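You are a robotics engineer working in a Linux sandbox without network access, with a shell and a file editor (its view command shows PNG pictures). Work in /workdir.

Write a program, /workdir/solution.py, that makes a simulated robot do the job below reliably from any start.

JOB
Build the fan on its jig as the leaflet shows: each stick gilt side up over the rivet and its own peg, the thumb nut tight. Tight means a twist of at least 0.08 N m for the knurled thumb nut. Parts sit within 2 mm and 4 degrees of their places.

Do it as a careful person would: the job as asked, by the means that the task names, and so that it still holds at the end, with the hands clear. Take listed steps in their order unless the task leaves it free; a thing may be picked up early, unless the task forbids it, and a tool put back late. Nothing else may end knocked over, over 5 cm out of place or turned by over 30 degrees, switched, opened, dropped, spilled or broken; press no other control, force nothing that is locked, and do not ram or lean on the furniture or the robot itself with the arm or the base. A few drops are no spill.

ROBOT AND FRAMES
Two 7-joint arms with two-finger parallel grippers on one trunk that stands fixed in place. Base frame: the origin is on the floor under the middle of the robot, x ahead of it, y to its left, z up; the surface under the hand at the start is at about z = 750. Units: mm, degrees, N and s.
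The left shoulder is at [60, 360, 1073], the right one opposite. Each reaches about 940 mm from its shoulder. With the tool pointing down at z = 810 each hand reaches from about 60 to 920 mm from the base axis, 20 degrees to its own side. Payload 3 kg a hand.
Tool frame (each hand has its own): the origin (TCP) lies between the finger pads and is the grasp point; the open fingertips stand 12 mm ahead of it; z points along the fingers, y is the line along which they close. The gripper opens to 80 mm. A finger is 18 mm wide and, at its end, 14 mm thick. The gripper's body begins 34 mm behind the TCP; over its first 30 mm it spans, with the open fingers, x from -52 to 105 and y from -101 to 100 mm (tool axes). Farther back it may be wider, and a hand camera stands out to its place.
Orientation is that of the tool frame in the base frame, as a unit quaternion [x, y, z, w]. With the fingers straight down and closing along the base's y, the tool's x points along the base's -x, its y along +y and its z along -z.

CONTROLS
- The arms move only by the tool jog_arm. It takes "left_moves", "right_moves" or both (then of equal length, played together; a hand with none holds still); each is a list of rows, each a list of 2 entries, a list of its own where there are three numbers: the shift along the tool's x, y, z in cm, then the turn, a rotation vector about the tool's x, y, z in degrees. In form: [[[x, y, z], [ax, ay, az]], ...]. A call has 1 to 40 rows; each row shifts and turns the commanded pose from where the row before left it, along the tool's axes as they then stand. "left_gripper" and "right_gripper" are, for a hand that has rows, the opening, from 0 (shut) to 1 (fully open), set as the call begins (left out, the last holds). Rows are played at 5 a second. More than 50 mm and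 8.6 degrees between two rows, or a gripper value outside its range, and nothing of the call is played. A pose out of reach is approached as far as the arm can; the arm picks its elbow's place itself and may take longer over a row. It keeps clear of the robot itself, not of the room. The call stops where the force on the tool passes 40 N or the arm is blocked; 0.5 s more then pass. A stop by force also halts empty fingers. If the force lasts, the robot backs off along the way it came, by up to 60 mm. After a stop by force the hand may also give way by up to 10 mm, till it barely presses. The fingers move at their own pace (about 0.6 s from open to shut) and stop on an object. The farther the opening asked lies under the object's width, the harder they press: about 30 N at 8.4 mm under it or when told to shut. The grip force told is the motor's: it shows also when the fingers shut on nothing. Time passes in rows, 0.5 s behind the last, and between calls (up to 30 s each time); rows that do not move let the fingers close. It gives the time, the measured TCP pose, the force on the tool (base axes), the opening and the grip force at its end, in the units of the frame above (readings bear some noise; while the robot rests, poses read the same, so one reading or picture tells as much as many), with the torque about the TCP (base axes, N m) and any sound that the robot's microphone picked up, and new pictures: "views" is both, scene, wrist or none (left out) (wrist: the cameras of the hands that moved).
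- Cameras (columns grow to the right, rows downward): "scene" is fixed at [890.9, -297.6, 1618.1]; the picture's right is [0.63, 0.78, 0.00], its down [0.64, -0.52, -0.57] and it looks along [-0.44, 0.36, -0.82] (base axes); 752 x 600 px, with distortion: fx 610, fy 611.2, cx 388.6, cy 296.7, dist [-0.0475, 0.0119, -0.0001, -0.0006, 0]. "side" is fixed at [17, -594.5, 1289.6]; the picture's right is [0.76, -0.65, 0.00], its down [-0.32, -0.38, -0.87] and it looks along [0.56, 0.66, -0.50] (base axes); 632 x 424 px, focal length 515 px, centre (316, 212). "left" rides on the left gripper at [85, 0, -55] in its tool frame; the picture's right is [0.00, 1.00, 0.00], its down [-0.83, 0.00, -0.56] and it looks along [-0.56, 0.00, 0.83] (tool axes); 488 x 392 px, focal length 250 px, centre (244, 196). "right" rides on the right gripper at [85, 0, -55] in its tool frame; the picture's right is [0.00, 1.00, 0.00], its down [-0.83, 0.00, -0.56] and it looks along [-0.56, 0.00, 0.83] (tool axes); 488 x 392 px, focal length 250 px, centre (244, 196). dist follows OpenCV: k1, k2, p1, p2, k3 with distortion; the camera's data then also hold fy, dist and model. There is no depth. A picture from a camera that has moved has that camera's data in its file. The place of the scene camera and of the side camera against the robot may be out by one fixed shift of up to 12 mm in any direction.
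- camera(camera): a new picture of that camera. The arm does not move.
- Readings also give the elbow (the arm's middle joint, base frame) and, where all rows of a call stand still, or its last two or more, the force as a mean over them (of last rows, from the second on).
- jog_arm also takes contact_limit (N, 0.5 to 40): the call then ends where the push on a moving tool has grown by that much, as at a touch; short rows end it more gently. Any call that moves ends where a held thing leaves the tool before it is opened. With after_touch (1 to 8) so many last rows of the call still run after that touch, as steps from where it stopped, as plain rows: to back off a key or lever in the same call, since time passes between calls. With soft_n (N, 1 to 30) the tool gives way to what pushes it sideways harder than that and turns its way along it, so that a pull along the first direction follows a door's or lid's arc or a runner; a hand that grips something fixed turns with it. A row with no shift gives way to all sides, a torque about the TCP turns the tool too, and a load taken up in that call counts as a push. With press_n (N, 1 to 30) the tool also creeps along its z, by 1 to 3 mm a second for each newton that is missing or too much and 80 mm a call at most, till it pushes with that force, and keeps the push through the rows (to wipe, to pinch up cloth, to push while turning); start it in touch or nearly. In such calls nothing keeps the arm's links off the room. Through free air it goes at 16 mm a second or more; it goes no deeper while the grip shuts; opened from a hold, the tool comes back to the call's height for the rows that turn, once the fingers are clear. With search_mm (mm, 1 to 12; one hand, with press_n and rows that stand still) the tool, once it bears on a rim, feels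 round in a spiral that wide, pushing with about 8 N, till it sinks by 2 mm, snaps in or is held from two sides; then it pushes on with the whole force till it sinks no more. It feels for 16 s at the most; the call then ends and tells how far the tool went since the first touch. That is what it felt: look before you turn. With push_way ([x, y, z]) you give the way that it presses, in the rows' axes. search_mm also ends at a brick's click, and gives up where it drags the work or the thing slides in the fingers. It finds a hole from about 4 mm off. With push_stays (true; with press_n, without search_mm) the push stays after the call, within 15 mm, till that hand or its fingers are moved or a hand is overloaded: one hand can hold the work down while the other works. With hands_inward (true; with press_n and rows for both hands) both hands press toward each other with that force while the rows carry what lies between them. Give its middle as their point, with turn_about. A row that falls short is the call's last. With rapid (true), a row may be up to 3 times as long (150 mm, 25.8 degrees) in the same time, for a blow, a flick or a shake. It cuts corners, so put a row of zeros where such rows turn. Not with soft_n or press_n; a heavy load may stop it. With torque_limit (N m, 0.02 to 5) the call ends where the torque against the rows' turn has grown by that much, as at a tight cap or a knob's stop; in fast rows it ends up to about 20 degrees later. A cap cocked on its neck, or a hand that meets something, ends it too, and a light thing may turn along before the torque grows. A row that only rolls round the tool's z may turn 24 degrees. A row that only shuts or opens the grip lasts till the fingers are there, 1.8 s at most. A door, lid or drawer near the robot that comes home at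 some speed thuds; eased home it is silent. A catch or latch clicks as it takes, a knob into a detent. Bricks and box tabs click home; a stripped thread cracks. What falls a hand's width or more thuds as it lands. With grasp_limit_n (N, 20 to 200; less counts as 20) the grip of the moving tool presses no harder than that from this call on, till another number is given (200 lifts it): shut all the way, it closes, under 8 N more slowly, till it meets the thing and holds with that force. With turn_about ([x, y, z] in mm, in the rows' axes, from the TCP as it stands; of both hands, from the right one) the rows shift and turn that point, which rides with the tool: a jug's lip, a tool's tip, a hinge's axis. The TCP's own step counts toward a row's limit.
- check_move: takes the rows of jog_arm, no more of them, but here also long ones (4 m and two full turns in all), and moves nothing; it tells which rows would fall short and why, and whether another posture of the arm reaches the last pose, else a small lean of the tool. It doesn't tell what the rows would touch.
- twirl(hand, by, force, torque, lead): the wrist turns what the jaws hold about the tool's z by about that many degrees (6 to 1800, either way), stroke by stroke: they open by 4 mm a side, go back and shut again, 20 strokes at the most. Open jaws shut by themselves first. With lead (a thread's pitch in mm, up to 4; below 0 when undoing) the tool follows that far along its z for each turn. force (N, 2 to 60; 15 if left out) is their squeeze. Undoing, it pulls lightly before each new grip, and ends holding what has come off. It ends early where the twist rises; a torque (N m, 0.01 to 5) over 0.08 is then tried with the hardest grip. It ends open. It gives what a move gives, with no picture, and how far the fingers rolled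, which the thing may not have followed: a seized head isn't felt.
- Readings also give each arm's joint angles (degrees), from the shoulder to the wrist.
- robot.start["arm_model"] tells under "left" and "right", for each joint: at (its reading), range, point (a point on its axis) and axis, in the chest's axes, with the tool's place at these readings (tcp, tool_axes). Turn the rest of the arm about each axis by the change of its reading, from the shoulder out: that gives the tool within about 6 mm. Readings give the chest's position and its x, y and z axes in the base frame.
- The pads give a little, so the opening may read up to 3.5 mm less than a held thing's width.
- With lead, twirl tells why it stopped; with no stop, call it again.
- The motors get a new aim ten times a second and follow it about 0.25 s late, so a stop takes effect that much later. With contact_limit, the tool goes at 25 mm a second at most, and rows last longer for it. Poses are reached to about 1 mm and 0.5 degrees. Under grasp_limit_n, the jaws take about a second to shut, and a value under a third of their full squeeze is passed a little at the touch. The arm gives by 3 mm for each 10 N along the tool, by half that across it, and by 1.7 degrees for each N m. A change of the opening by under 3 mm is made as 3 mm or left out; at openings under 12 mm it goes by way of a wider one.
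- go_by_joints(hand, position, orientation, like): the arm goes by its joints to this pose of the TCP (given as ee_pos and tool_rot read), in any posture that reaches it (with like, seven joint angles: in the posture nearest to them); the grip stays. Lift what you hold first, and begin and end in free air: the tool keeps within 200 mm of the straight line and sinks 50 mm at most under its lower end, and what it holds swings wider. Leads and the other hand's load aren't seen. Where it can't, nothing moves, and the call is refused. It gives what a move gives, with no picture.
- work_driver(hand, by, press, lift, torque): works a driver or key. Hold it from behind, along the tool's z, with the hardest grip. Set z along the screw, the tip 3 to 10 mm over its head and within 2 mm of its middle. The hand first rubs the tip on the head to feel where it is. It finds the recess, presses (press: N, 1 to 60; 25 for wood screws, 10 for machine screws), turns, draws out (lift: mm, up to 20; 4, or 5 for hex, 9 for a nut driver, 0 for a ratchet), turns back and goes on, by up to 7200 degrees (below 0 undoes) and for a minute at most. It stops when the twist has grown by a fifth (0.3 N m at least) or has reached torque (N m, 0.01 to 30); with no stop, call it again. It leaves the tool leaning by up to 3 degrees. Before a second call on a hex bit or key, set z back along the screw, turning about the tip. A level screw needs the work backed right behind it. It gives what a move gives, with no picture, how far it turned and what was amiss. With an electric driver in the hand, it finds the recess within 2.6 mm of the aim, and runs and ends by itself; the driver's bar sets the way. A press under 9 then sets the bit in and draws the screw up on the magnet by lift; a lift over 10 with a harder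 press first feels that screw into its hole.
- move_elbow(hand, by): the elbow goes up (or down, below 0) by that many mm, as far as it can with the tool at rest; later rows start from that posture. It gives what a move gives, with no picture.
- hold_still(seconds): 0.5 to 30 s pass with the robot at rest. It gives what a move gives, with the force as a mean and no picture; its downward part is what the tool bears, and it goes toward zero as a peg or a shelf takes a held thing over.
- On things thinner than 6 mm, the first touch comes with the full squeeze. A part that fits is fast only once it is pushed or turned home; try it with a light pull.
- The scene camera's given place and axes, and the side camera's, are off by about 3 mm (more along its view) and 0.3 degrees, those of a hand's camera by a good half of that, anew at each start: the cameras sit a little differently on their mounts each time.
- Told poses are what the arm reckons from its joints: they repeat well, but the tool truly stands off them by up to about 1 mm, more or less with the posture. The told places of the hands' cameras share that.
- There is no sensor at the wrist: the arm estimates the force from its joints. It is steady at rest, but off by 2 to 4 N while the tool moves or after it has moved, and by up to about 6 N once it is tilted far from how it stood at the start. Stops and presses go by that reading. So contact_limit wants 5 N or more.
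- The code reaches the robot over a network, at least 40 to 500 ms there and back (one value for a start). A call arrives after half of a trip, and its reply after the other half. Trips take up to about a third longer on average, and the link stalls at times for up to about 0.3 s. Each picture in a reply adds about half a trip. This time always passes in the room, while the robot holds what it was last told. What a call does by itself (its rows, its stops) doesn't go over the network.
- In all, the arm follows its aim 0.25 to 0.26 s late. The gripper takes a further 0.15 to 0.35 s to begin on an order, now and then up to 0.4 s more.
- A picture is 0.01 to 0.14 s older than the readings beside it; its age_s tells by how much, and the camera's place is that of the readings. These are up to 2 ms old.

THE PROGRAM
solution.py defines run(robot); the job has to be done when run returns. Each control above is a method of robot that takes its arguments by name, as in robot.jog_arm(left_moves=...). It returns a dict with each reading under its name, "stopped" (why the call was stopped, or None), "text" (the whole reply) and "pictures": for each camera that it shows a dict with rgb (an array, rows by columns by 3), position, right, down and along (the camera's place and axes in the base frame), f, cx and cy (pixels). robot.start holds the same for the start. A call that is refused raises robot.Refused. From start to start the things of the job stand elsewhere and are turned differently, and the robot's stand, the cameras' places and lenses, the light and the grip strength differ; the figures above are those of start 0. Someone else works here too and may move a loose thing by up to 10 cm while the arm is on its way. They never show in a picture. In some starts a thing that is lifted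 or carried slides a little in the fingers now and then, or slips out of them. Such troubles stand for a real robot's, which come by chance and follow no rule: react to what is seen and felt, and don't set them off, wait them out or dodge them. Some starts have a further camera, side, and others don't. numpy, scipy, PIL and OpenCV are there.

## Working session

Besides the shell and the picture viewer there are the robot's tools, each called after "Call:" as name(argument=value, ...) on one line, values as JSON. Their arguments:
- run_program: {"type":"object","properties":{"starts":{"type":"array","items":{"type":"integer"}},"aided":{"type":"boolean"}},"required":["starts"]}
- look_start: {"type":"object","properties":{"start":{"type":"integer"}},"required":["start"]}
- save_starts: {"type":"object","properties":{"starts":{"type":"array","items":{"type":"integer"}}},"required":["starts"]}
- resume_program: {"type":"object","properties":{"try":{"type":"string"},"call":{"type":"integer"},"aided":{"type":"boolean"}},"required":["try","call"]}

Start 0 reads:
time_s: 0.0
left_ee_pos: [613.0, 265.1, 1055.4]
left_tool_rot: [0.0, 1.0, 0.0, 0.001]
left_force: [0.0, 0.0, 0.0]
left_wrist_torque: [0.0, 0.0, 0.0]
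left_width: 80.1
left_gripper_force: 0.1
left_joint angles: [5.0, 3.1, 4.9, 117.1, -0.3, 59.8, 10.0]
left_elbow: [158.0, 344.1, 1383.9]
right_ee_pos: [546.6, -222.9, 1090.7]
right_tool_rot: [0.0, 1.0, 0.0, 0.0]
right_force: [0.0, 0.0, 0.0]
right_wrist_torque: [0.0, 0.0, 0.0]
right_width: 80.1
right_gripper_force: 0.1
right_joint angles: [9.6, -8.1, 5.9, 124.9, 0.9, 63.2, 15.0]
right_elbow: [95.1, -346.1, 1396.8]
chest position: [-0.1, -0.0, 1073.1]
chest axes: [[1.0, 0.0, 0.0], [0.0, 1.0, 0.0], [0.0, 0.0, 1.0]]
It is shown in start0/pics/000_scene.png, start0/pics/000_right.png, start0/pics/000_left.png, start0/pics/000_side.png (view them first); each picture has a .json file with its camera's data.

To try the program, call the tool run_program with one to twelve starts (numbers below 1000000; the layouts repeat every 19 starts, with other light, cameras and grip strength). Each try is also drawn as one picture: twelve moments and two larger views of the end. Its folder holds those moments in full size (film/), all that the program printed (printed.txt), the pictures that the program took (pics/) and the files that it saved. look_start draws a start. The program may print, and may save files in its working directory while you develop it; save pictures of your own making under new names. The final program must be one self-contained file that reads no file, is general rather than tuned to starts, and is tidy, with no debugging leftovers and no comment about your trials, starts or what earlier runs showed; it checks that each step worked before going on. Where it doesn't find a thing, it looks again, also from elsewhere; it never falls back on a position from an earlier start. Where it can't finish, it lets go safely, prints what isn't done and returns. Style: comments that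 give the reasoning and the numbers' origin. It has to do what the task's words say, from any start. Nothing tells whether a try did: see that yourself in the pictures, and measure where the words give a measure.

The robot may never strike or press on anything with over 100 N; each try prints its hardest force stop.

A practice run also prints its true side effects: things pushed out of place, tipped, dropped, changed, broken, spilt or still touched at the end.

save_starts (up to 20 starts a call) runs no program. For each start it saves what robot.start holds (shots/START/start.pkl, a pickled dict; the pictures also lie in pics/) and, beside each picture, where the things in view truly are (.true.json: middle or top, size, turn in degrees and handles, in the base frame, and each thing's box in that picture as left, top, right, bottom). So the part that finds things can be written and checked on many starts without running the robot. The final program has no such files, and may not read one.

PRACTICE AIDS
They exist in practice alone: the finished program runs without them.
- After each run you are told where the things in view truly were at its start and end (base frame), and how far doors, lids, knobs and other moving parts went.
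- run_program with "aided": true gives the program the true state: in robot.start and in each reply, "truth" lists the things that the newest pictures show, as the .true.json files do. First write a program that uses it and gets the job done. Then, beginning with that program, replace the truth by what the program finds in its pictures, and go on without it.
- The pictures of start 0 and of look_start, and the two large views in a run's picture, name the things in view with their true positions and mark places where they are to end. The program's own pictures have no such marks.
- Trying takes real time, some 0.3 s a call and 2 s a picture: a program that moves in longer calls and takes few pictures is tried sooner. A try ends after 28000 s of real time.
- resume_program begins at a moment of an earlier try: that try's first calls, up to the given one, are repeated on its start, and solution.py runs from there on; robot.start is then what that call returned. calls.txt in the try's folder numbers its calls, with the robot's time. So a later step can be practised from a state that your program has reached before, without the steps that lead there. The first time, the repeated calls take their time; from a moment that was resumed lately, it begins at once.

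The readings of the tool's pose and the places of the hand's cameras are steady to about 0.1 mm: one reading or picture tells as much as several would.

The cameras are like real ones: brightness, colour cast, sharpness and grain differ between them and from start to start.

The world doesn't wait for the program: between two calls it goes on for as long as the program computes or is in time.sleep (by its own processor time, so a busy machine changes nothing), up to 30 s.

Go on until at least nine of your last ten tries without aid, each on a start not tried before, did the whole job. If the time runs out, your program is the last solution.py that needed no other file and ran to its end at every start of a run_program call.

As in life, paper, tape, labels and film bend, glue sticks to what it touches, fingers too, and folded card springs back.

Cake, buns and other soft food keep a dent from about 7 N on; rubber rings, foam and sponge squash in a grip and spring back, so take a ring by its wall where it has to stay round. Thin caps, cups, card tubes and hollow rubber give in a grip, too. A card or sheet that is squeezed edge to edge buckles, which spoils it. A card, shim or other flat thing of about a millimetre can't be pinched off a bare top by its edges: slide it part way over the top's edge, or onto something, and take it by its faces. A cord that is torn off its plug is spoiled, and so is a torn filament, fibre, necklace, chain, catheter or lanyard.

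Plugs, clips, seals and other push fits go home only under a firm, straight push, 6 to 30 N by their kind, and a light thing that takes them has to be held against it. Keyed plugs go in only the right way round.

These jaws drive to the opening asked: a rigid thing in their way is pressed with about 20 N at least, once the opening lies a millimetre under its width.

```bash
cd /workdir; ls -laR . | head -50; cat start0/pics/*.json; nproc; free -g; python3 -c "import cv2, scipy, numpy; print(cv2.__version__, scipy.__version__, numpy.__version__)"
```

```text
.:
total 16
drwxr-xr-x  4 agent agent 4096 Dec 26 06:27 .
drwxr-xr-x 22 root  root  4096 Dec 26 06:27 ..
drwxr-xr-x  2 agent agent 4096 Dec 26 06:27 pics
drwxr-xr-x  3 agent agent 4096 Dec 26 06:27 start0

./pics:
total 8
drwxr-xr-x 2 agent agent 4096 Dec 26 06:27 .
drwxr-xr-x 4 agent agent 4096 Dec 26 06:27 ..

./start0:
total 12
drwxr-xr-x 3 agent agent 4096 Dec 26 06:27 .
drwxr-xr-x 4 agent agent 4096 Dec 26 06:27 ..
drwxr-xr-x 2 agent agent 4096 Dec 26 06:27 pics

./start0/pics:
total 1528
drwxr-xr-x 2 agent agent   4096 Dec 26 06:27 .
drwxr-xr-x 3 agent agent   4096 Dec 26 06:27 ..
-rw-r--r-- 1 agent agent    193 Jan  1  1970 000_left.json
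-rw-r--r-- 1 agent agent 228913 Jan  1  1970 000_left.png
-rw-r--r-- 1 agent agent    196 Jan  1  1970 000_right.json
-rw-r--r-- 1 agent agent 307194 Jan  1  1970 000_right.png
-rw-r--r-- 1 agent agent    274 Jan  1  1970 000_scene.json
-rw-r--r-- 1 agent agent 587145 Jan  1  1970 000_scene.png
-rw-r--r-- 1 agent agent    196 Jan  1  1970 000_side.json
-rw-r--r-- 1 agent agent 412980 Jan  1  1970 000_side.png
{"position": [528.5, 265.9, 1109.3], "right": [0.0019, 1.0, -0.0002], "down": [0.827, -0.0014, 0.5621], "along": [0.5621, -0.0012, -0.827], "f": 250.0, "cx": 244.0, "cy": 196.0, "age_s": 0.038}{"position": [460.6, -222.3, 1145.5], "right": [0.0018, 1.0, -0.0002], "down": [0.8275, -0.0014, 0.5615], "along": [0.5615, -0.0012, -0.8275], "f": 250.0, "cx": 244.0, "cy": 196.0, "age_s": 0.019}{"position": [890.9, -297.6, 1618.1], "right": [0.6295, 0.777, 0.0], "down": [0.6394, -0.518, -0.5681], "along": [-0.4414, 0.3576, -0.8229], "f": 610.0, "cx": 388.6, "cy": 296.7, "fy": 611.2, "dist": [-0.0475, 0.0119, -0.0001, -0.0006, 0], "model": "radial", "age_s": 0.028}{"position": [17.0, -594.5, 1289.6], "right": [0.7627, -0.6468, 0.0], "down": [-0.3238, -0.3818, -0.8657], "along": [0.5599, 0.6602, -0.5006], "f": 514.6, "cx": 316.0, "cy": 212.0, "age_s": 0.039}2
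               total        used        free      shared  buff/cache   available
Mem:               3           0           3           0           0           3
Swap:              0           0           0
4.12.0 1.16.1 2.3.5
```

View /workdir/start0/pics/000_scene.png

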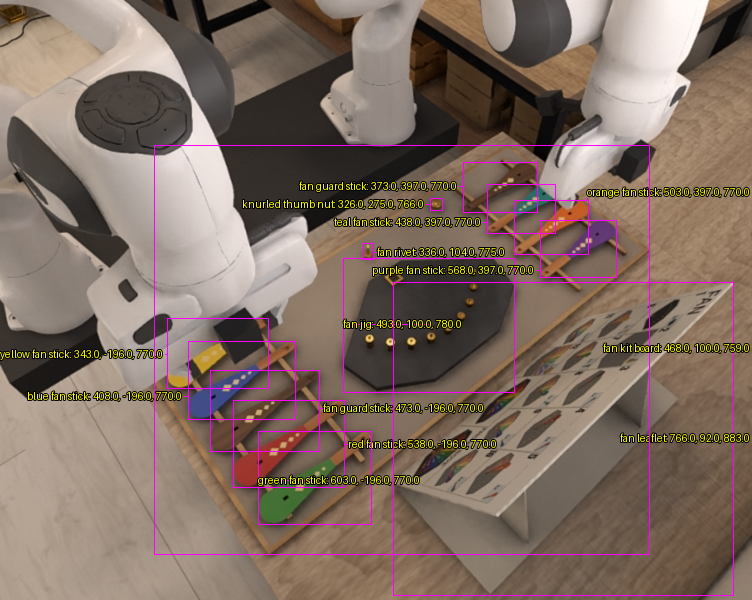

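View /workdir/start0/pics/000_right.png

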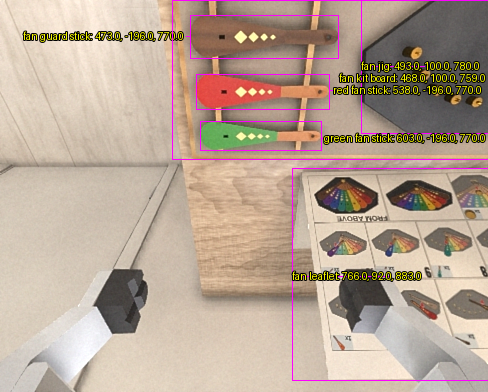

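View /workdir/start0/pics/000_left.png

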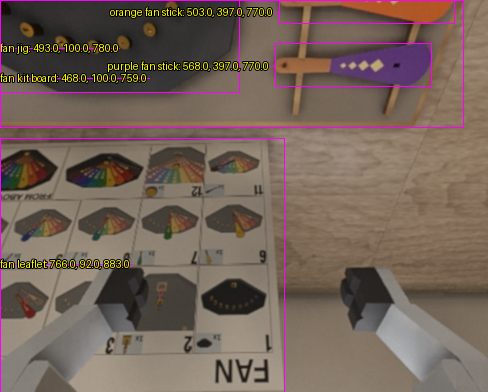

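View /workdir/start0/pics/000_side.png

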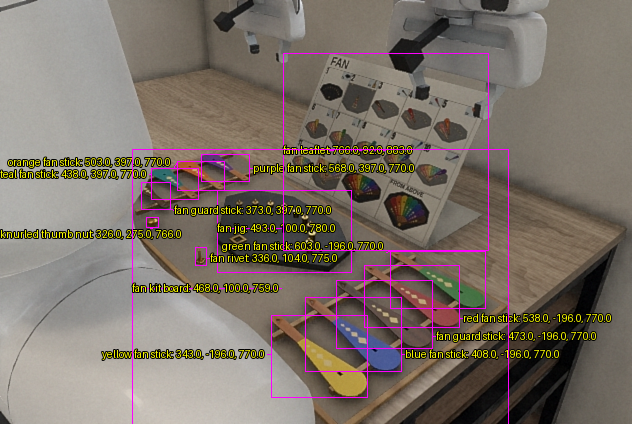

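Call:
save_starts(starts=[0,1,2,3,4,5,6,7,8,9,10,11,12,13,14,15,16,17,18])

```text
shots/0: start.pkl, pics/000_scene.true.json, pics/000_right.true.json, pics/000_left.true.json, pics/000_side.true.json
shots/1: start.pkl, pics/000_scene.true.json, pics/000_right.true.json, pics/000_left.true.json, pics/000_side.true.json
shots/2: start.pkl, pics/000_scene.true.json, pics/000_right.true.json, pics/000_left.true.json, pics/000_side.true.json
shots/3: start.pkl, pics/000_scene.true.json, pics/000_right.true.json, pics/000_left.true.json, pics/000_side.true.json
shots/4: start.pkl, pics/000_scene.true.json, pics/000_right.true.json, pics/000_left.true.json, pics/000_side.true.json
shots/5: start.pkl, pics/000_scene.true.json, pics/000_right.true.json, pics/000_left.true.json, pics/000_side.true.json
shots/6: start.pkl, pics/000_scene.true.json, pics/000_right.true.json, pics/000_left.true.json, pics/000_side.true.json
shots/7: start.pkl, pics/000_scene.true.json, pics/000_right.true.json, pics/000_left.true.json, pics/000_side.true.json
shots/8: start.pkl, pics/000_scene.true.json, pics/000_right.true.json, pics/000_left.true.json, pics/000_side.true.json
shots/9: start.pkl, pics/000_scene.true.json, pics/000_right.true.json, pics/000_left.true.json, pics/000_side.true.json
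shots/10: start.pkl, pics/000_scene.true.json, pics/000_right.true.json, pics/000_left.true.json, pics/000_side.true.json
shots/11: start.pkl, pics/000_scene.true.json, pics/000_right.true.json, pics/000_left.true.json, pics/000_side.true.json
shots/12: start.pkl, pics/000_scene.true.json, pics/000_right.true.json, pics/000_left.true.json, pics/000_side.true.json
shots/13: start.pkl, pics/000_scene.true.json, pics/000_right.true.json, pics/000_left.true.json, pics/000_side.true.json
shots/14: start.pkl, pics/000_scene.true.json, pics/000_right.true.json, pics/000_left.true.json, pics/000_side.true.json
shots/15: start.pkl, pics/000_scene.true.json, pics/000_right.true.json, pics/000_left.true.json, pics/000_side.true.json
shots/16: start.pkl, pics/000_scene.true.json, pics/000_right.true.json, pics/000_left.true.json, pics/000_side.true.json
shots/17: start.pkl, pics/000_scene.true.json, pics/000_right.true.json, pics/000_left.true.json, pics/000_side.true.json
shots/18: start.pkl, pics/000_scene.true.json, pics/000_right.true.json, pics/000_left.true.json, pics/000_side.true.json
```

```bash
cd /workdir; ls shots/0 shots/0/pics; cat shots/0/pics/000_scene.true.json; python3 -c "
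import pickle
d=pickle.load(open('shots/0/start.pkl','rb'))
for k,v in d.items():
    if k=='pictures':
        for n,p in v.items(): print(n,{a:(b.shape if a=='rgb' else b) for a,b in p.items()})
    else: print(k,':',v)
"
```

```text
shots/0:
pics
start.pkl

shots/0/pics:
000_left.json
000_left.png
000_left.true.json
000_right.json
000_right.png
000_right.true.json
000_scene.json
000_scene.png
000_scene.true.json
000_side.json
000_side.png
000_side.true.json
{"time_s": 0.0, "things": [{"name": "fan jig", "centre": [493.0, 100.0, 780.0], "size": [330.0, 210.0, 42.0], "yaw": -90.0, "tilt": 0, "foot_top_z": [759.0, 801.0], "box": [343, 258, 514, 392]}, {"name": "fan rivet", "centre": [336.0, 104.0, 775.0], "size": [14.0, 14.0, 32.0], "yaw": -54.0, "tilt": 0, "foot_top_z": [759.0, 791.0], "box": [363, 243, 373, 259]}, {"name": "fan guard stick", "centre": [373.0, 397.0, 770.0], "size": [187.0, 46.0, 2.0], "yaw": 90.0, "tilt": 0, "foot_top_z": [769.0, 771.0], "box": [463, 162, 537, 212]}, {"name": "red fan stick", "centre": [538.0, -196.0, 770.0], "size": [187.0, 46.0, 2.0], "yaw": -90.0, "tilt": 0, "foot_top_z": [769.0, 771.0], "box": [233, 400, 344, 487]}, {"name": "orange fan stick", "centre": [503.0, 397.0, 770.0], "size": [187.0, 46.0, 2.0], "yaw": 90.0, "tilt": 0, "foot_top_z": [769.0, 771.0], "box": [514, 200, 588, 254]}, {"name": "yellow fan stick", "centre": [343.0, -196.0, 770.0], "size": [187.0, 46.0, 2.0], "yaw": -90.0, "tilt": 0, "foot_top_z": [769.0, 771.0], "box": [167, 318, 268, 388]}, {"name": "green fan stick", "centre": [603.0, -196.0, 770.0], "size": [187.0, 46.0, 2.0], "yaw": -90.0, "tilt": 0, "foot_top_z": [769.0, 771.0], "box": [258, 431, 371, 524]}, {"name": "teal fan stick", "centre": [438.0, 397.0, 770.0], "size": [187.0, 46.0, 2.0], "yaw": 90.0,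 "tilt": 0, "foot_top_z": [769.0, 771.0], "box": [487, 184, 555, 233]}, {"name": "blue fan stick", "centre": [408.0, -196.0, 770.0], "size": [187.0, 46.0, 2.0], "yaw": -90.0, "tilt": 0, "foot_top_z": [769.0, 771.0], "box": [188, 341, 295, 419]}, {"name": "purple fan stick", "centre": [568.0, 397.0, 770.0], "size": [187.0, 46.0, 2.0], "yaw": 90.0, "tilt": 0, "foot_top_z": [769.0, 771.0], "box": [540, 220, 616, 277]}, {"name": "fan guard stick", "centre": [473.0, -196.0, 770.0], "size": [187.0, 46.0, 2.0], "yaw": -90.0, "tilt": 0, "foot_top_z": [769.0, 771.0], "box": [210, 370, 319, 451]}, {"name": "knurled thumb nut", "centre": [326.0, 275.0, 766.0], "size": [21.0, 21.0, 14.0], "yaw": 4.0, "tilt": 0, "foot_top_z": [759.0, 773.0], "box": [430, 198, 442, 210]}, {"name": "fan leaflet", "centre": [766.0, 92.0, 883.0], "size": [420.0, 193.0, 265.0], "yaw": -89.0, "tilt": 0, "foot_top_z": [750.0, 1015.0], "box": [393, 282, 733, 595]}, {"name": "fan kit board", "centre": [468.0, 100.0, 759.0], "size": [820.0, 360.0, 19.0], "yaw": -90.0, "tilt": 0, "foot_top_z": [750.0, 769.0], "box": [154, 145, 649, 554]}]}stopped : None
text : time_s: 0.0
left_ee_pos: [613.0, 265.1, 1055.4]
left_tool_rot: [0.0, 1.0, 0.0, 0.001]
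left_force: [0.0, 0.0, 0.0]
left_wrist_torque: [0.0, 0.0, 0.0]
left_width: 80.1
left_gripper_force: 0.1
left_joint angles: [5.0, 3.1, 4.9, 117.1, -0.3, 59.8, 10.0]
left_elbow: [158.0, 344.1, 1383.9]
right_ee_pos: [546.6, -222.9, 1090.7]
right_tool_rot: [0.0, 1.0, 0.0, 0.0]
right_force: [0.0, 0.0, 0.0]
right_wrist_torque: [0.0, 0.0, 0.0]
right_width: 80.1
right_gripper_force: 0.1
right_joint angles: [9.6, -8.1, 5.9, 124.9, 0.9, 63.2, 15.0]
right_elbow: [95.1, -346.1, 1396.8]
chest position: [-0.1, -0.0, 1073.1]
chest axes: [[1.0, 0.0, 0.0], [0.0, 1.0, 0.0], [0.0, 0.0, 1.0]]
time_s : 0.0
left_ee_pos : [613.0, 265.1, 1055.4]
left_tool_rot : [0.0, 1.0, 0.0, 0.001]
left_force : [0.0, 0.0, 0.0]
left_wrist_torque : [0.0, 0.0, 0.0]
left_width : 80.1
left_gripper_force : 0.1
left_joint angles : [5.0, 3.1, 4.9, 117.1, -0.3, 59.8, 10.0]
left_elbow : [158.0, 344.1, 1383.9]
right_ee_pos : [546.6, -222.9, 1090.7]
right_tool_rot : [0.0, 1.0, 0.0, 0.0]
right_force : [0.0, 0.0, 0.0]
right_wrist_torque : [0.0, 0.0, 0.0]
right_width : 80.1
right_gripper_force : 0.1
right_joint angles : [9.6, -8.1, 5.9, 124.9, 0.9, 63.2, 15.0]
right_elbow : [95.1, -346.1, 1396.8]
chest position : [-0.1, -0.0, 1073.1]
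chest axes : [[1.0, 0.0, 0.0], [0.0, 1.0, 0.0], [0.0, 0.0, 1.0]]
scene {'position': array([ 890.9, -297.6, 1618.1]), 'right': array([0.6295, 0.777 , 0.    ]), 'down': array([ 0.6394, -0.518 , -0.5681]), 'along': array([-0.4414,  0.3576, -0.8229]), 'f': 610.0, 'cx': 388.6, 'cy': 296.7, 'fy': 611.2, 'dist': array([-0.0475,  0.0119, -0.0001, -0.0006,  0.    ]), 'model': 'radial', 'age_s': 0.028, 'rgb': (600, 752, 3)}
right {'position': array([ 460.6, -222.3, 1145.5]), 'right': array([ 1.8e-03,  1.0e+00, -2.0e-04]), 'down': array([ 0.8275, -0.0014,  0.5615]), 'along': array([ 0.5615, -0.0012, -0.8275]), 'f': 250.0, 'cx': 244.0, 'cy': 196.0, 'age_s': 0.019, 'rgb': (392, 488, 3)}
left {'position': array([ 528.5,  265.9, 1109.3]), 'right': array([ 1.9e-03,  1.0e+00, -2.0e-04]), 'down': array([ 0.827 , -0.0014,  0.5621]), 'along': array([ 0.5621, -0.0012, -0.827 ]), 'f': 250.0, 'cx': 244.0, 'cy': 196.0, 'age_s': 0.038, 'rgb': (392, 488, 3)}
side {'position': array([  17. , -594.5, 1289.6]), 'right': array([ 0.7627, -0.6468,  0.    ]), 'down': array([-0.3238, -0.3818, -0.8657]), 'along': array([ 0.5599,  0.6602, -0.5006]), 'f': 514.6, 'cx': 316.0, 'cy': 212.0, 'age_s': 0.039, 'rgb': (424, 632, 3)}
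arm_model : {'left': {'at': [4.95, 3.12, 4.88, 117.07, -0.31, 59.77, 9.95], 'range': [[-164.0, 164.0], [-99.0, 99.0], [-164.0, 164.0], [6.0, 174.0], [-164.0, 164.0], [-33.0, 179.0], [-209.0, 119.0]], 'point': [[60.0, 360.0, 0.0], [60.0, 360.0, 0.0], [77.1, 358.5, 315.5], [158.3, 344.4, 311.1], [526.2, 280.1, 189.4], [526.2, 280.1, 189.4], [612.9, 264.9, 82.5]], 'axis': [[0.0, 0.0, -1.0], [0.0863, 0.9963, 0.0], [-0.0542, 0.0047, -0.9985], [0.1707, 0.9853, -0.0046], [-0.8514, 0.1499, 0.5026], [0.1734, 0.9849, 0.0001], [-0.001, 0.0001, 1.0]], 'slides': [False, False, False, False, False, False, False], 'tcp': [613.0, 264.9, -17.5], 'tool_axes': [[-1.0, 0.0006, -0.001], [0.0006, 1.0, -0.0001], [0.001, -0.0001, -1.0]]}, 'right': {'at': [9.63, -8.09, 5.87, 124.88, 0.92, 63.16, 15.04], 'range': [[-164.0, 164.0], [-99.0, 99.0], [-164.0, 164.0], [6.0, 174.0], [-164.0, 164.0], [-33.0, 179.0], [-209.0, 119.0]], 'point': [[60.0, -360.0, 0.0], [60.0, -360.0, 0.0], [16.2, -367.4, 312.9], [94.9, -345.5, 324.4], [461.4, -245.7, 224.7], [461.4, -245.7, 224.7], [546.4, -222.9, 117.7]], 'axis': [[0.0, 0.0, 1.0], [-0.1673, 0.9859, 0.0], [-0.1387, -0.0235, 0.9901], [-0.2663, 0.9638, -0.0144], [0.8619, 0.2314, -0.4513], [-0.2593, 0.9658, 0.0], [0.0002, 0.0, -1.0]], 'slides': [False, False, False, False, False, False, False], 'tcp': [546.5, -222.9, 17.7], 'tool_axes': [[-1.0, 0.0002, -0.0002], [0.0002, 1.0, 0.0], [0.0002, 0.0, -1.0]]}}
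```

```bash
cd /workdir; python3 -c "
import json,pickle,glob,os
for s in range(19):
    d=pickle.load(open(f'shots/{s}/start.pkl','rb'))
    th={}
    for f in sorted(glob.glob(f'shots/{s}/pics/*.true.json')):
        t=json.load(open(f))['things']
        for x in t: th[(x['name'],tuple(x['centre']))]=x
    print('---',s,list(d['pictures']),d['left_ee_pos'],d['right_ee_pos'],d['chest position'], d['pictures']['scene']['position'],d['pictures']['scene']['rgb'].shape,d['pictures']['left']['rgb'].shape,d['pictures']['left']['f'])
    print('; '.join(f\"{x['name'].replace('fan ','').replace(' stick','')} {[int(c) for c in x['centre']]} {int(x['yaw'])}\"+(f\" T{x['tilt']}\" if x['tilt'] else '') for x in th.values()))
"
```

```text
--- 0 ['scene', 'right', 'left', 'side'] [613.0, 265.1, 1055.4] [546.6, -222.9, 1090.7] [-0.1, -0.0, 1073.1] [ 890.9 -297.6 1618.1] (600, 752, 3) (392, 488, 3) 250.0
jig [493, 100, 780] -90; rivet [336, 104, 775] -54; guard [373, 397, 770] 90; red [538, -196, 770] -90; orange [503, 397, 770] 90; yellow [343, -196, 770] -90; green [603, -196, 770] -90; teal [438, 397, 770] 90; blue [408, -196, 770] -90; purple [568, 397, 770] 90; guard [473, -196, 770] -90; knurled thumb nut [326, 275, 766] 4; leaflet [766, 92, 883] -89; kit board [468, 100, 759] -90
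--- 1 ['scene', 'right', 'left', 'side'] [539.8, 170.9, 1074.8] [532.6, -193.1, 1004.2] [0.2, -0.0, 1073.0] [  32.9 1032.5 1551. ] (600, 752, 3) (392, 488, 3) 250.0
jig [493, 50, 780] -90; rivet [308, 286, 775] -58; guard [373, 347, 770] 90; red [538, -246, 770] -90; orange [503, 347, 770] 90; yellow [343, -246, 770] -90; green [603, -246, 770] -90; teal [438, 347, 770] 90; blue [408, -246, 770] -90; purple [568, 347, 770] 90; guard [473, -246, 770] -90; knurled thumb nut [626, -74, 766] 148; kit board [468, 50, 759] -90; leaflet [789, -4, 883] -96
--- 2 ['scene', 'right', 'left', 'side'] [516.0, 152.5, 1006.6] [456.7, -255.6, 1068.7] [-0.1, 0.0, 1073.0] [ 127.1  735.6 1392.4] (600, 752, 3) (392, 488, 3) 250.0
jig [493, 50, 780] -90; rivet [361, -35, 775] -177; guard [373, 347, 770] 90; red [538, -246, 770] -90; orange [503, 347, 770] 90; yellow [343, -246, 770] -90; green [603, -246, 770] -90; teal [438, 347, 770] 90; blue [408, -246, 770] -90; purple [568, 347, 770] 90; guard [473, -246, 770] -90; knurled thumb nut [267, 252, 757] 113; kit board [468, 50, 759] -90; leaflet [779, 34, 883] -86
--- 3 ['scene', 'right', 'left', 'side'] [619.3, 293.9, 1082.9] [550.1, -266.2, 997.9] [0.1, -0.0, 1073.0] [ -12.2 1015.9 1552.6] (600, 752, 3) (392, 488, 3) 250.0
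jig [493, 50, 780] -90; rivet [350, 96, 775] -46; guard [373, 347, 770] 90; red [538, -246, 770] -90; orange [503, 347, 770] 90; yellow [343, -246, 770] -90; green [603, -246, 770] -90; teal [438, 347, 770] 90; blue [408, -246, 770] -90; purple [568, 347, 770] 90; guard [473, -246, 770] -90; knurled thumb nut [321, 207, 766] 154; leaflet [782, 14, 883] -93; kit board [468, 50, 759] -90
--- 4 ['scene', 'right', 'left', 'side'] [463.8, 275.7, 1103.1] [572.8, -155.6, 1034.1] [0.1, -0.1, 1073.0] [  -4.   647.9 1450.9] (600, 752, 3) (392, 488, 3) 250.0
jig [493, 100, 780] -90; rivet [294, 210, 775] 16; guard [373, 397, 770] 90; red [538, -196, 770] -90; orange [503, 397, 770] 90; yellow [343, -196, 770] -90; green [603, -196, 770] -90; teal [438, 397, 770] 90; blue [408, -196, 770] -90; purple [568, 397, 770] 90; guard [473, -196, 770] -90; knurled thumb nut [308, 252, 766] 75; leaflet [792, 51, 883] -94; kit board [468, 100, 759] -90
--- 5 ['scene', 'right', 'left', 'side'] [588.2, 239.4, 1024.8] [621.4, -244.2, 1022.2] [0.1, -0.1, 1073.1] [ 337.2 -639.4 1500.9] (600, 752, 3) (392, 488, 3) 250.0
jig [493, 50, 780] -90; rivet [256, 79, 766] 86; guard [373, 347, 770] 90; red [538, -246, 770] -90; orange [503, 347, 770] 90; yellow [343, -246, 770] -90; green [603, -246, 770] -90; teal [438, 347, 770] 90; blue [408, -246, 770] -90; purple [568, 347, 770] 90; guard [473, -246, 770] -90; knurled thumb nut [357, 128, 766] 72; leaflet [768, 5, 883] -88; kit board [468, 50, 759] -90
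--- 6 ['scene', 'right', 'left', 'side'] [528.8, 264.5, 998.6] [556.6, -182.0, 1004.6] [0.0, -0.0, 1072.9] [ 850.9  553.3 1619.1] (600, 752, 3) (392, 488, 3) 250.0
jig [525, 103, 780] 9; rivet [426, 351, 775] 125; guard [473, 347, 770] 90; red [638, -246, 770] -90; orange [603, 347, 770] 90; yellow [443, -246, 770] -90; green [703, -246, 770] -90; teal [538, 347, 770] 90; blue [508, -246, 770] -90; purple [668, 347, 770] 90; guard [573, -246, 770] -90; knurled thumb nut [365, -275, 757] 134; kit board [568, 50, 759] -90; leaflet [874, 104, 883] -90
--- 7 ['scene', 'right', 'left', 'side'] [477.8, 242.5, 1014.2] [449.3, -255.5, 1096.3] [-0.0, 0.0, 1072.8] [ 776.6 -570.5 1496.7] (600, 752, 3) (392, 488, 3) 250.0
jig [493, 50, 780] -90; rivet [293, 375, 775] -58; guard [373, 347, 770] 90; red [538, -246, 770] -90; orange [503, 347, 770] 90; yellow [343, -246, 770] -90; green [603, -246, 770] -90; teal [438, 347, 770] 90; blue [408, -246, 770] -90; purple [568, 347, 770] 90; guard [473, -246, 770] -90; knurled thumb nut [278, 57, 757] -111; kit board [468, 50, 759] -90; leaflet [788, 52, 883] -89
--- 8 ['scene', 'right', 'left', 'side'] [618.5, 274.7, 1001.0] [582.8, -253.7, 1072.4] [-0.1, -0.0, 1072.9] [ 919.3 -398.1 1558.8] (600, 752, 3) (392, 488, 3) 250.0
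jig [543, 100, 780] -90; rivet [347, 225, 775] -90; guard [423, 397, 770] 90; red [588, -196, 770] -90; orange [553, 397, 770] 90; yellow [393, -196, 770] -90; green [653, -196, 770] -90; teal [488, 397, 770] 90; blue [458, -196, 770] -90; purple [618, 397, 770] 90; guard [523, -196, 770] -90; knurled thumb nut [326, 133, 760] 74 T84; kit board [518, 100, 759] -90; leaflet [824, 89, 883] -93
--- 9 ['scene', 'right', 'left', 'side'] [573.8, 176.2, 1104.7] [567.4, -243.5, 1033.2] [-0.1, -0.1, 1073.1] [ 228.   609.3 1601.7] (600, 752, 3) (392, 488, 3) 250.0
jig [493, 50, 780] -90; rivet [305, -117, 775] 178; guard [373, 347, 770] 90; red [538, -246, 770] -90; orange [503, 347, 770] 90; yellow [343, -246, 770] -90; green [603, -246, 770] -90; teal [438, 347, 770] 90; blue [408, -246, 770] -90; purple [568, 347, 770] 90; guard [473, -246, 770] -90; knurled thumb nut [348, 15, 766] 132; leaflet [766, 86, 883] -90; kit board [468, 50, 759] -90
--- 10 ['scene', 'right', 'left', 'side'] [507.1, 160.9, 1037.4] [538.2, -291.0, 1061.8] [0.1, 0.1, 1073.0] [  96.7  741.4 1362.8] (600, 752, 3) (392, 488, 3) 250.0
jig [493, 50, 780] -90; rivet [327, 337, 775] 137; guard [373, 347, 770] 90; red [538, -246, 770] -90; orange [503, 347, 770] 90; yellow [343, -246, 770] -90; green [603, -246, 770] -90; teal [438, 347, 770] 90; blue [408, -246, 770] -90; purple [568, 347, 770] 90; guard [473, -246, 770] -90; knurled thumb nut [297, -28, 766] 157; kit board [468, 50, 759] -90; leaflet [780, 45, 883] -93
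--- 11 ['scene', 'right', 'left', 'side'] [596.8, 314.0, 1007.5] [621.3, -186.3, 1034.3] [-0.0, 0.1, 1073.0] [ 155.1  757.1 1426.8] (600, 752, 3) (392, 488, 3) 250.0
jig [543, 100, 780] -90; rivet [379, 437, 775] -174; guard [423, 397, 770] 90; red [588, -196, 770] -90; orange [553, 397, 770] 90; yellow [393, -196, 770] -90; green [653, -196, 770] -90; teal [488, 397, 770] 90; blue [458, -196, 770] -90; purple [618, 397, 770] 90; guard [523, -196, 770] -90; knurled thumb nut [318, 18, 757] 120; kit board [518, 100, 759] -90; leaflet [819, 84, 883] -92
--- 12 ['scene', 'right', 'left', 'side'] [546.1, 196.6, 1036.4] [566.9, -276.6, 1082.5] [0.0, -0.2, 1072.8] [ 256.   689.2 1532.4] (600, 752, 3) (392, 488, 3) 250.0
jig [474, 52, 780] -17; rivet [274, -166, 766] -81; guard [373, 347, 770] 90; red [538, -246, 770] -90; orange [503, 347, 770] 90; yellow [343, -246, 770] -90; green [603, -246, 770] -90; teal [438, 347, 770] 90; blue [408, -246, 770] -90; purple [568, 347, 770] 90; guard [473, -246, 770] -90; knurled thumb nut [257, -131, 757] -104 T180; kit board [468, 50, 759] -90; leaflet [781, -20, 883] -91
--- 13 ['scene', 'right', 'left', 'side'] [566.5, 169.1, 1071.9] [489.9, -229.1, 1053.7] [0.2, 0.1, 1073.0] [ 108.5 -616.4 1401.1] (600, 752, 3) (392, 488, 3) 250.0
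jig [493, 50, 780] -90; rivet [326, 310, 775] 180; guard [373, 347, 770] 90; red [538, -246, 770] -90; orange [503, 347, 770] 90; yellow [343, -246, 770] -90; green [603, -246, 770] -90; teal [438, 347, 770] 90; blue [408, -246, 770] -90; purple [568, 347, 770] 90; guard [473, -246, 770] -90; knurled thumb nut [313, -98, 766] -40; kit board [468, 50, 759] -90; leaflet [784, -10, 883] -84
--- 14 ['scene', 'right', 'left', 'side'] [520.5, 296.4, 1048.7] [610.4, -158.0, 1076.7] [-0.1, -0.1, 1072.9] [ 339.6 -622.9 1943.6] (600, 752, 3) (392, 488, 3) 250.0
jig [493, 100, 780] -90; rivet [332, -50, 775] -154; guard [373, 397, 770] 90; red [538, -196, 770] -90; orange [503, 397, 770] 90; yellow [343, -196, 770] -90; green [603, -196, 770] -90; teal [438, 397, 770] 90; blue [408, -196, 770] -90; purple [568, 397, 770] 90; guard [473, -196, 770] -90; knurled thumb nut [337, 126, 766] -148; leaflet [777, 158, 883] -93; kit board [468, 100, 759] -90
--- 15 ['scene', 'right', 'left', 'side'] [499.5, 155.7, 1042.5] [595.3, -233.8, 1019.5] [0.1, 0.2, 1073.0] [ 804.7  536.3 1609.4] (600, 752, 3) (392, 488, 3) 250.0
jig [493, 50, 780] -90; rivet [329, 205, 775] -78; guard [373, 347, 770] 90; red [538, -246, 770] -90; orange [503, 347, 770] 90; yellow [343, -246, 770] -90; green [603, -246, 770] -90; teal [438, 347, 770] 90; blue [408, -246, 770] -90; purple [568, 347, 770] 90; guard [473, -246, 770] -90; knurled thumb nut [289, 184, 766] -80; kit board [468, 50, 759] -90; leaflet [767, 71, 883] -90
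--- 16 ['scene', 'right', 'left', 'side'] [546.4, 209.0, 1103.6] [489.0, -290.6, 1072.9] [-0.1, 0.1, 1073.0] [ 143.1 -676.4 1366. ] (600, 752, 3) (392, 488, 3) 250.0
jig [461, -12, 780] 0; rivet [350, 168, 775] 152; guard [373, 347, 770] 90; red [538, -246, 770] -90; orange [503, 347, 770] 90; yellow [343, -246, 770] -90; green [603, -246, 770] -90; teal [438, 347, 770] 90; blue [408, -246, 770] -90; purple [568, 347, 770] 90; guard [473, -246, 770] -90; knurled thumb nut [307, 163, 766] -23; leaflet [783, 91, 883] -85; kit board [468, 50, 759] -90
--- 17 ['scene', 'right', 'left', 'side'] [546.8, 276.8, 1089.5] [608.5, -222.7, 1058.4] [-0.0, -0.0, 1073.0] [ 141.9 -637.2 1406.7] (600, 752, 3) (392, 488, 3) 250.0
jig [493, 50, 780] -90; rivet [306, 436, 775] 163; guard [373, 347, 770] 90; red [538, -246, 770] -90; orange [503, 347, 770] 90; yellow [343, -246, 770] -90; green [603, -246, 770] -90; teal [438, 347, 770] 90; blue [408, -246, 770] -90; purple [568, 347, 770] 90; guard [473, -246, 770] -90; knurled thumb nut [308, 92, 766] -101; leaflet [786, 104, 883] -90; kit board [468, 50, 759] -90
--- 18 ['scene', 'right', 'left', 'side'] [469.6, 259.4, 1086.5] [635.7, -110.8, 1101.9] [-0.1, 0.0, 1072.9] [  18.7  772.8 1380.2] (600, 752, 3) (392, 488, 3) 250.0
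jig [493, 150, 780] -90; rivet [302, 66, 775] 93; guard [373, 447, 770] 90; red [538, -146, 770] -90; orange [503, 447, 770] 90; yellow [343, -146, 770] -90; green [603, -146, 770] -90; teal [438, 447, 770] 90; blue [408, -146, 770] -90; purple [568, 447, 770] 90; guard [473, -146, 770] -90; knurled thumb nut [266, -43, 757] 1; kit board [468, 150, 759] -90; leaflet [785, 191, 883] -94
```

```bash
cd /workdir; python3 -c "
import cv2,numpy as np
ims=[cv2.resize(cv2.imread(f'shots/{s}/pics/000_scene.png'),(500,400),interpolation=cv2.INTER_AREA) for s in range(12)]
for i,im in enumerate(ims): cv2.putText(im,str(i),(5,25),0,1,(0,255,255),2)
cv2.imwrite('/tmp/m.png',np.vstack([np.hstack(ims[i*4:i*4+4]) for i in range(3)]))
"
```

```text
(no output)
```

View /tmp/m.png

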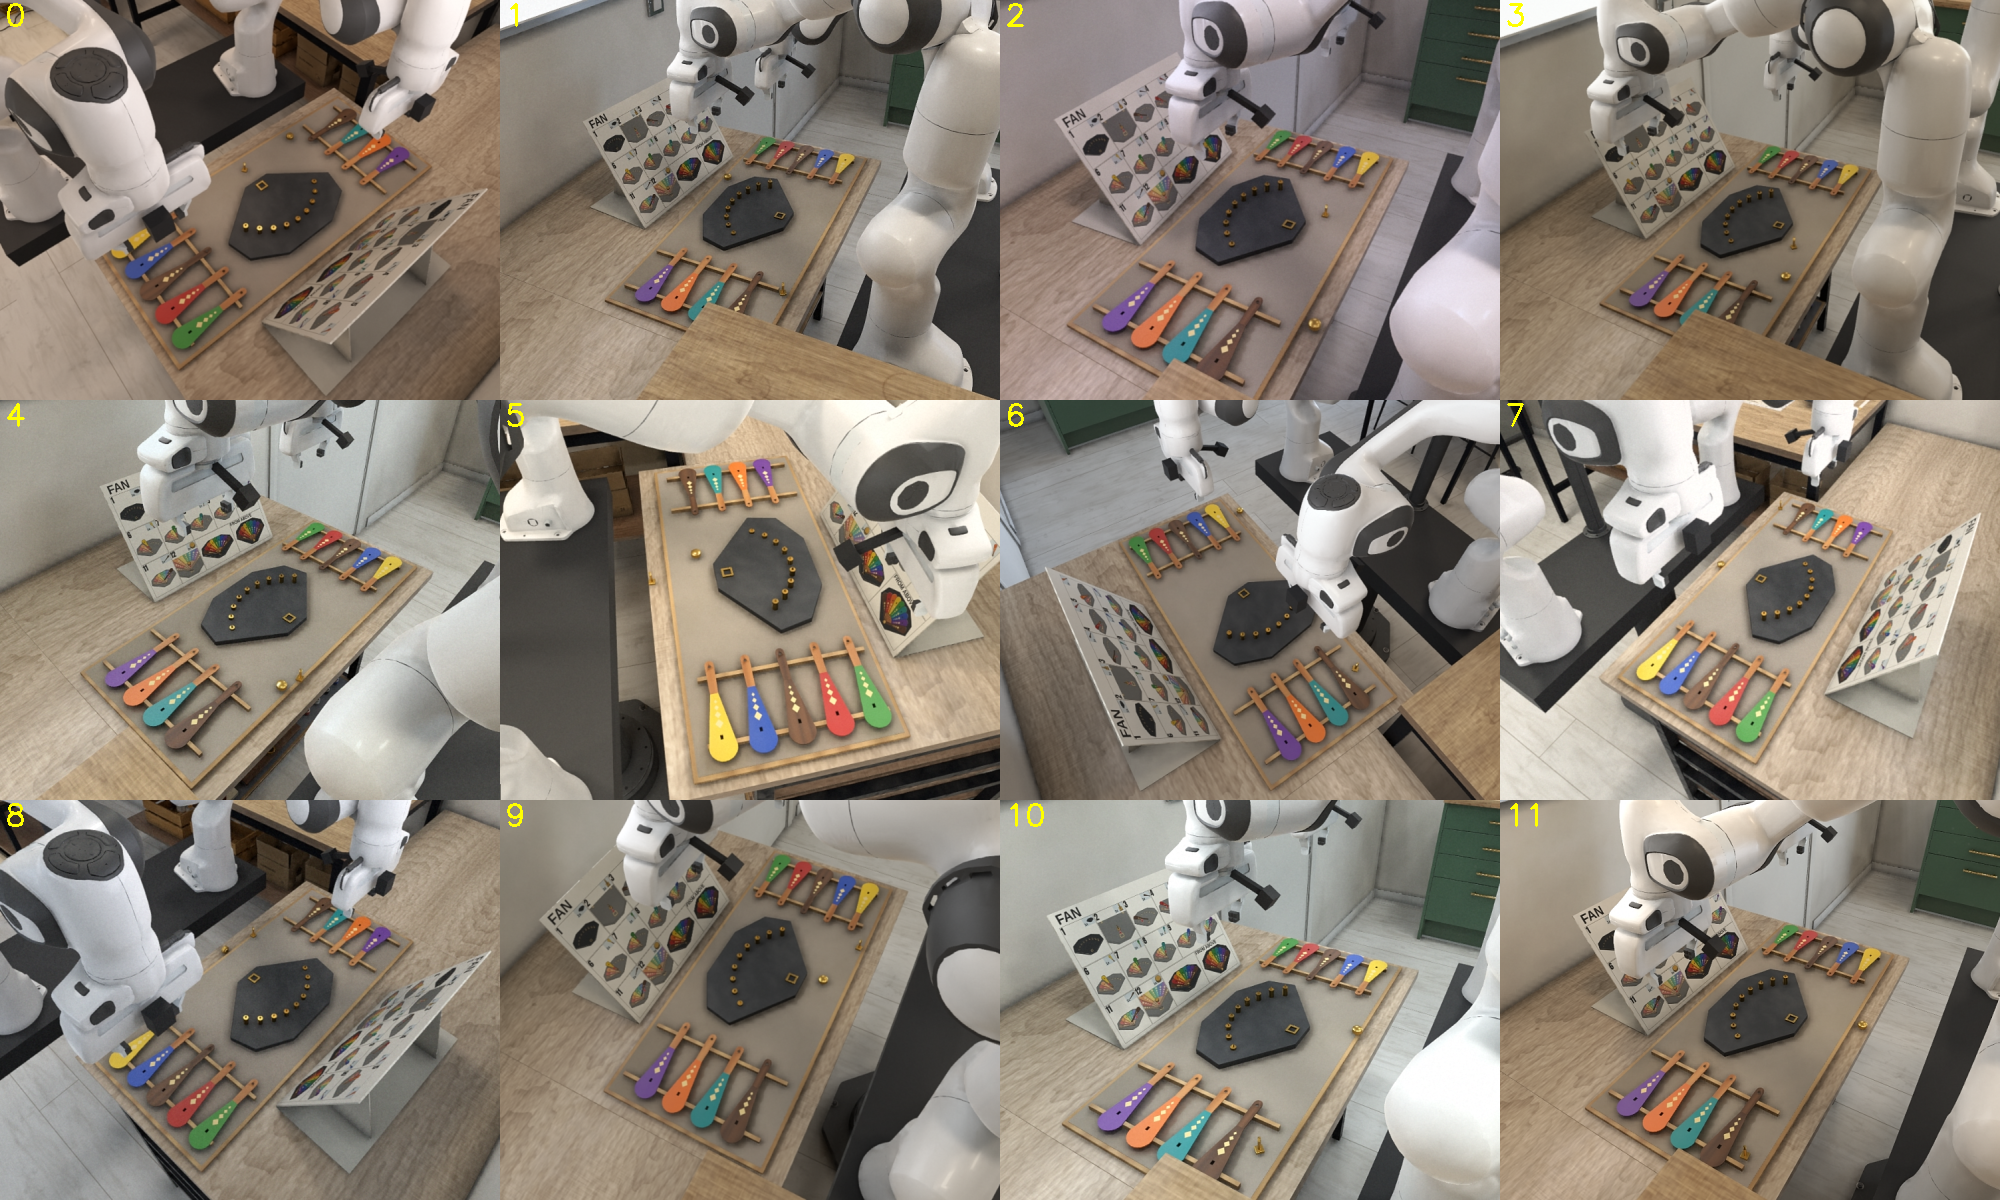

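```bash
cd /workdir; python3 -c "
import cv2,numpy as np
ims=[cv2.resize(cv2.imread(f'shots/{s}/pics/000_scene.png'),(500,400),interpolation=cv2.INTER_AREA) for s in list(range(12,19))+[6]]
for i,im in enumerate(ims): cv2.putText(im,str(i+12),(5,25),0,1,(0,255,255),2)
cv2.imwrite('/tmp/m.png',np.vstack([np.hstack(ims[i*4:i*4+4]) for i in range(2)]))
"
```

```text
(no output)
```

View /tmp/m.png

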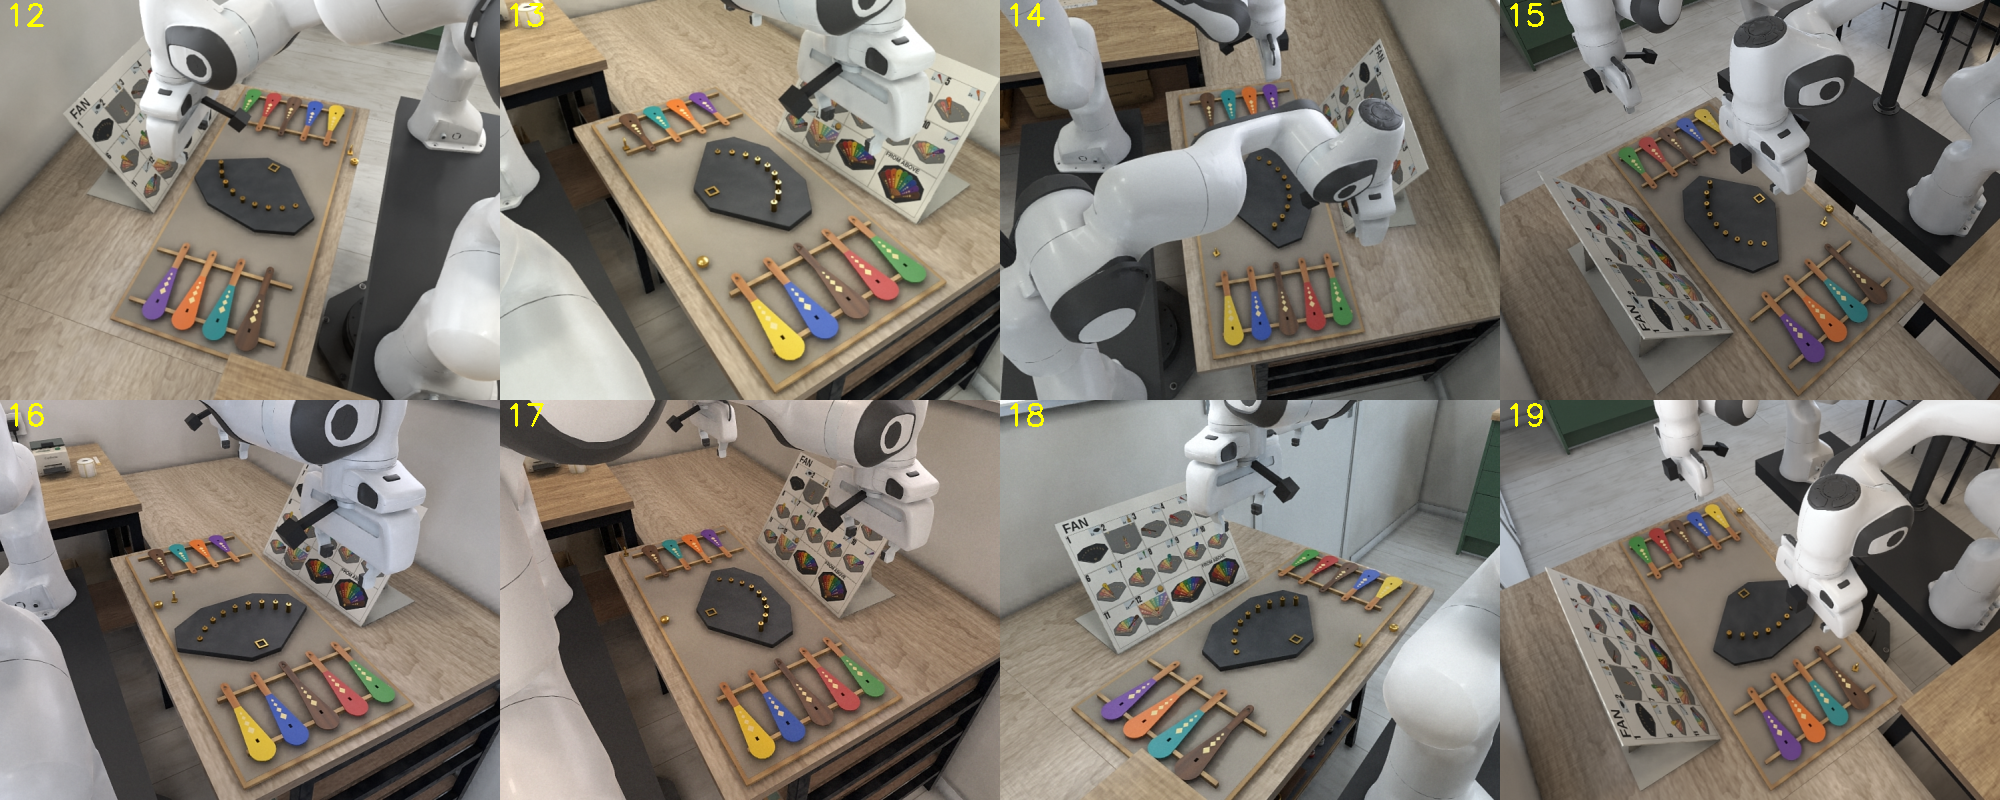

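```bash
mkdir -p /workdir/dev && cd /workdir && cat > dev/lib0.py <<'EOF'
import numpy as np, cv2, pickle, time
from scipy.spatial.transform import Rotation as Rot
CAM_P=np.array([85.,0,-55]); 
CAM_R=np.array([[0,1,0],[-0.827,0,-0.562],[-0.562,0,0.827]]).T  # cols right, down, along in tool
def down(yaw):
    # tool pointing down; yaw=0: camera looks toward +x
    return Rot.from_euler('z',yaw,degrees=True).as_matrix()@np.diag([-1.,1,-1])
def pitched(yaw,pitch):
    # pitch>0: fingers lean forward (direction the camera looks)
    return Rot.from_euler('z',yaw,degrees=True).as_matrix()@Rot.from_euler('y',-pitch,degrees=True).as_matrix()@np.diag([-1.,1,-1])
class Arm:
    def __init__(s,robot,h):
        s.r=robot;s.h=h;s.upd(robot.start)
    def upd(s,rep):
        s.rep=rep
        s.p=np.array(rep[s.h+'_ee_pos'],float); s.R=Rot.from_quat(rep[s.h+'_tool_rot']).as_matrix()
        s.w=rep[s.h+'_width']; s.f=np.array(rep[s.h+'_force']); s.q=rep[s.h+'_joint angles']
        return rep
    def rows(s,p,R,step=40,ang=8,n=None):
        p=np.array(p,float)
        rv=Rot.from_matrix(s.R.T@R).as_rotvec()
        if n is None: n=max(1,int(np.ceil(max(np.linalg.norm(p-s.p)/step,np.degrees(np.linalg.norm(rv))/ang))))
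        rows=[];Rk=s.R
        for k in range(n):
            rows.append([list(Rk.T@(p-s.p)/n/10),list(np.degrees(rv)/n)])
            Rk=Rk@Rot.from_rotvec(rv/n).as_matrix()
        return rows
    def jog(s,rows,grip=None,**kw):
        a={s.h+'_moves':rows}
        if grip is not None:a[s.h+'_gripper']=grip
        kw.setdefault('views','none')
        return s.upd(s.r.jog_arm(**a,**kw))
    def move(s,p,R=None,grip=None,step=40,ang=8,n=None,still=0,**kw):
        R=s.R if R is None else R
        rows=s.rows(p,R,step,ang,n)+[[[0,0,0],[0,0,0]]]*still
        while len(rows)>40:
            s.jog(rows[:40],grip,**kw); rows=rows[40:]
        rep=s.jog(rows,grip,**kw)
        print(s.h,'move',np.round(p,1),'->',s.p,'err',np.round(s.p-p,1),round(np.degrees(Rot.from_matrix(s.R.T@R).magnitude()),2),'w',s.w,'f',s.f,'q',s.q,rep['stopped'])
        return rep
    def grip(s,g,n=5,**kw):
        rep=s.jog([[[0,0,0],[0,0,0]]]*n,g,**kw); print('grip',g,s.w,rep[s.h+'_gripper_force'],s.f); return rep
    def snap(s,name):
        rep=s.r.camera(camera=s.h)
        pic=rep['pictures'][s.h]
        pickle.dump(dict(pic=pic,p=s.p,R=s.R,w=s.w,truth=rep.get('truth')),open(name+'.pkl','wb'))
        cv2.imwrite(name+'.png',pic['rgb'][...,::-1])
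        return pic
    def look(s,target,dist,R,**kw):
        c=np.array(target,float)-dist*(R@CAM_R[:,2])
        return s.move(c-R@CAM_P,R,**kw)
EOF
cat > dev/e1.py <<'EOF'
def run(robot):
    L=Arm(robot,'left');Rr=Arm(robot,'right')
    print(robot.start.keys())
    print(robot.start.get('truth'))
    Rr.move([450,-330,1080])
    R=pitched(0,28)
    L.move([520,200,1080])
    n=np.array([0.883,0,-0.469])
    up=np.array([0.469,0,0.883])
    c=np.array([742,92,885.])
    L.look(c+[0,0,0],290,R);L.snap('x_all')
    k=0
    for v in (75,0,-55):
        for y in (140,45,-45,-140):
            L.look(c+up*v+[0,y,0]+up*25,150,R);L.snap(f'x_l{k}');k+=1
    L.move([450,200,1000],down(0))
EOF
cat dev/lib0.py dev/e1.py > solution.py
```

```text
(no output)
```

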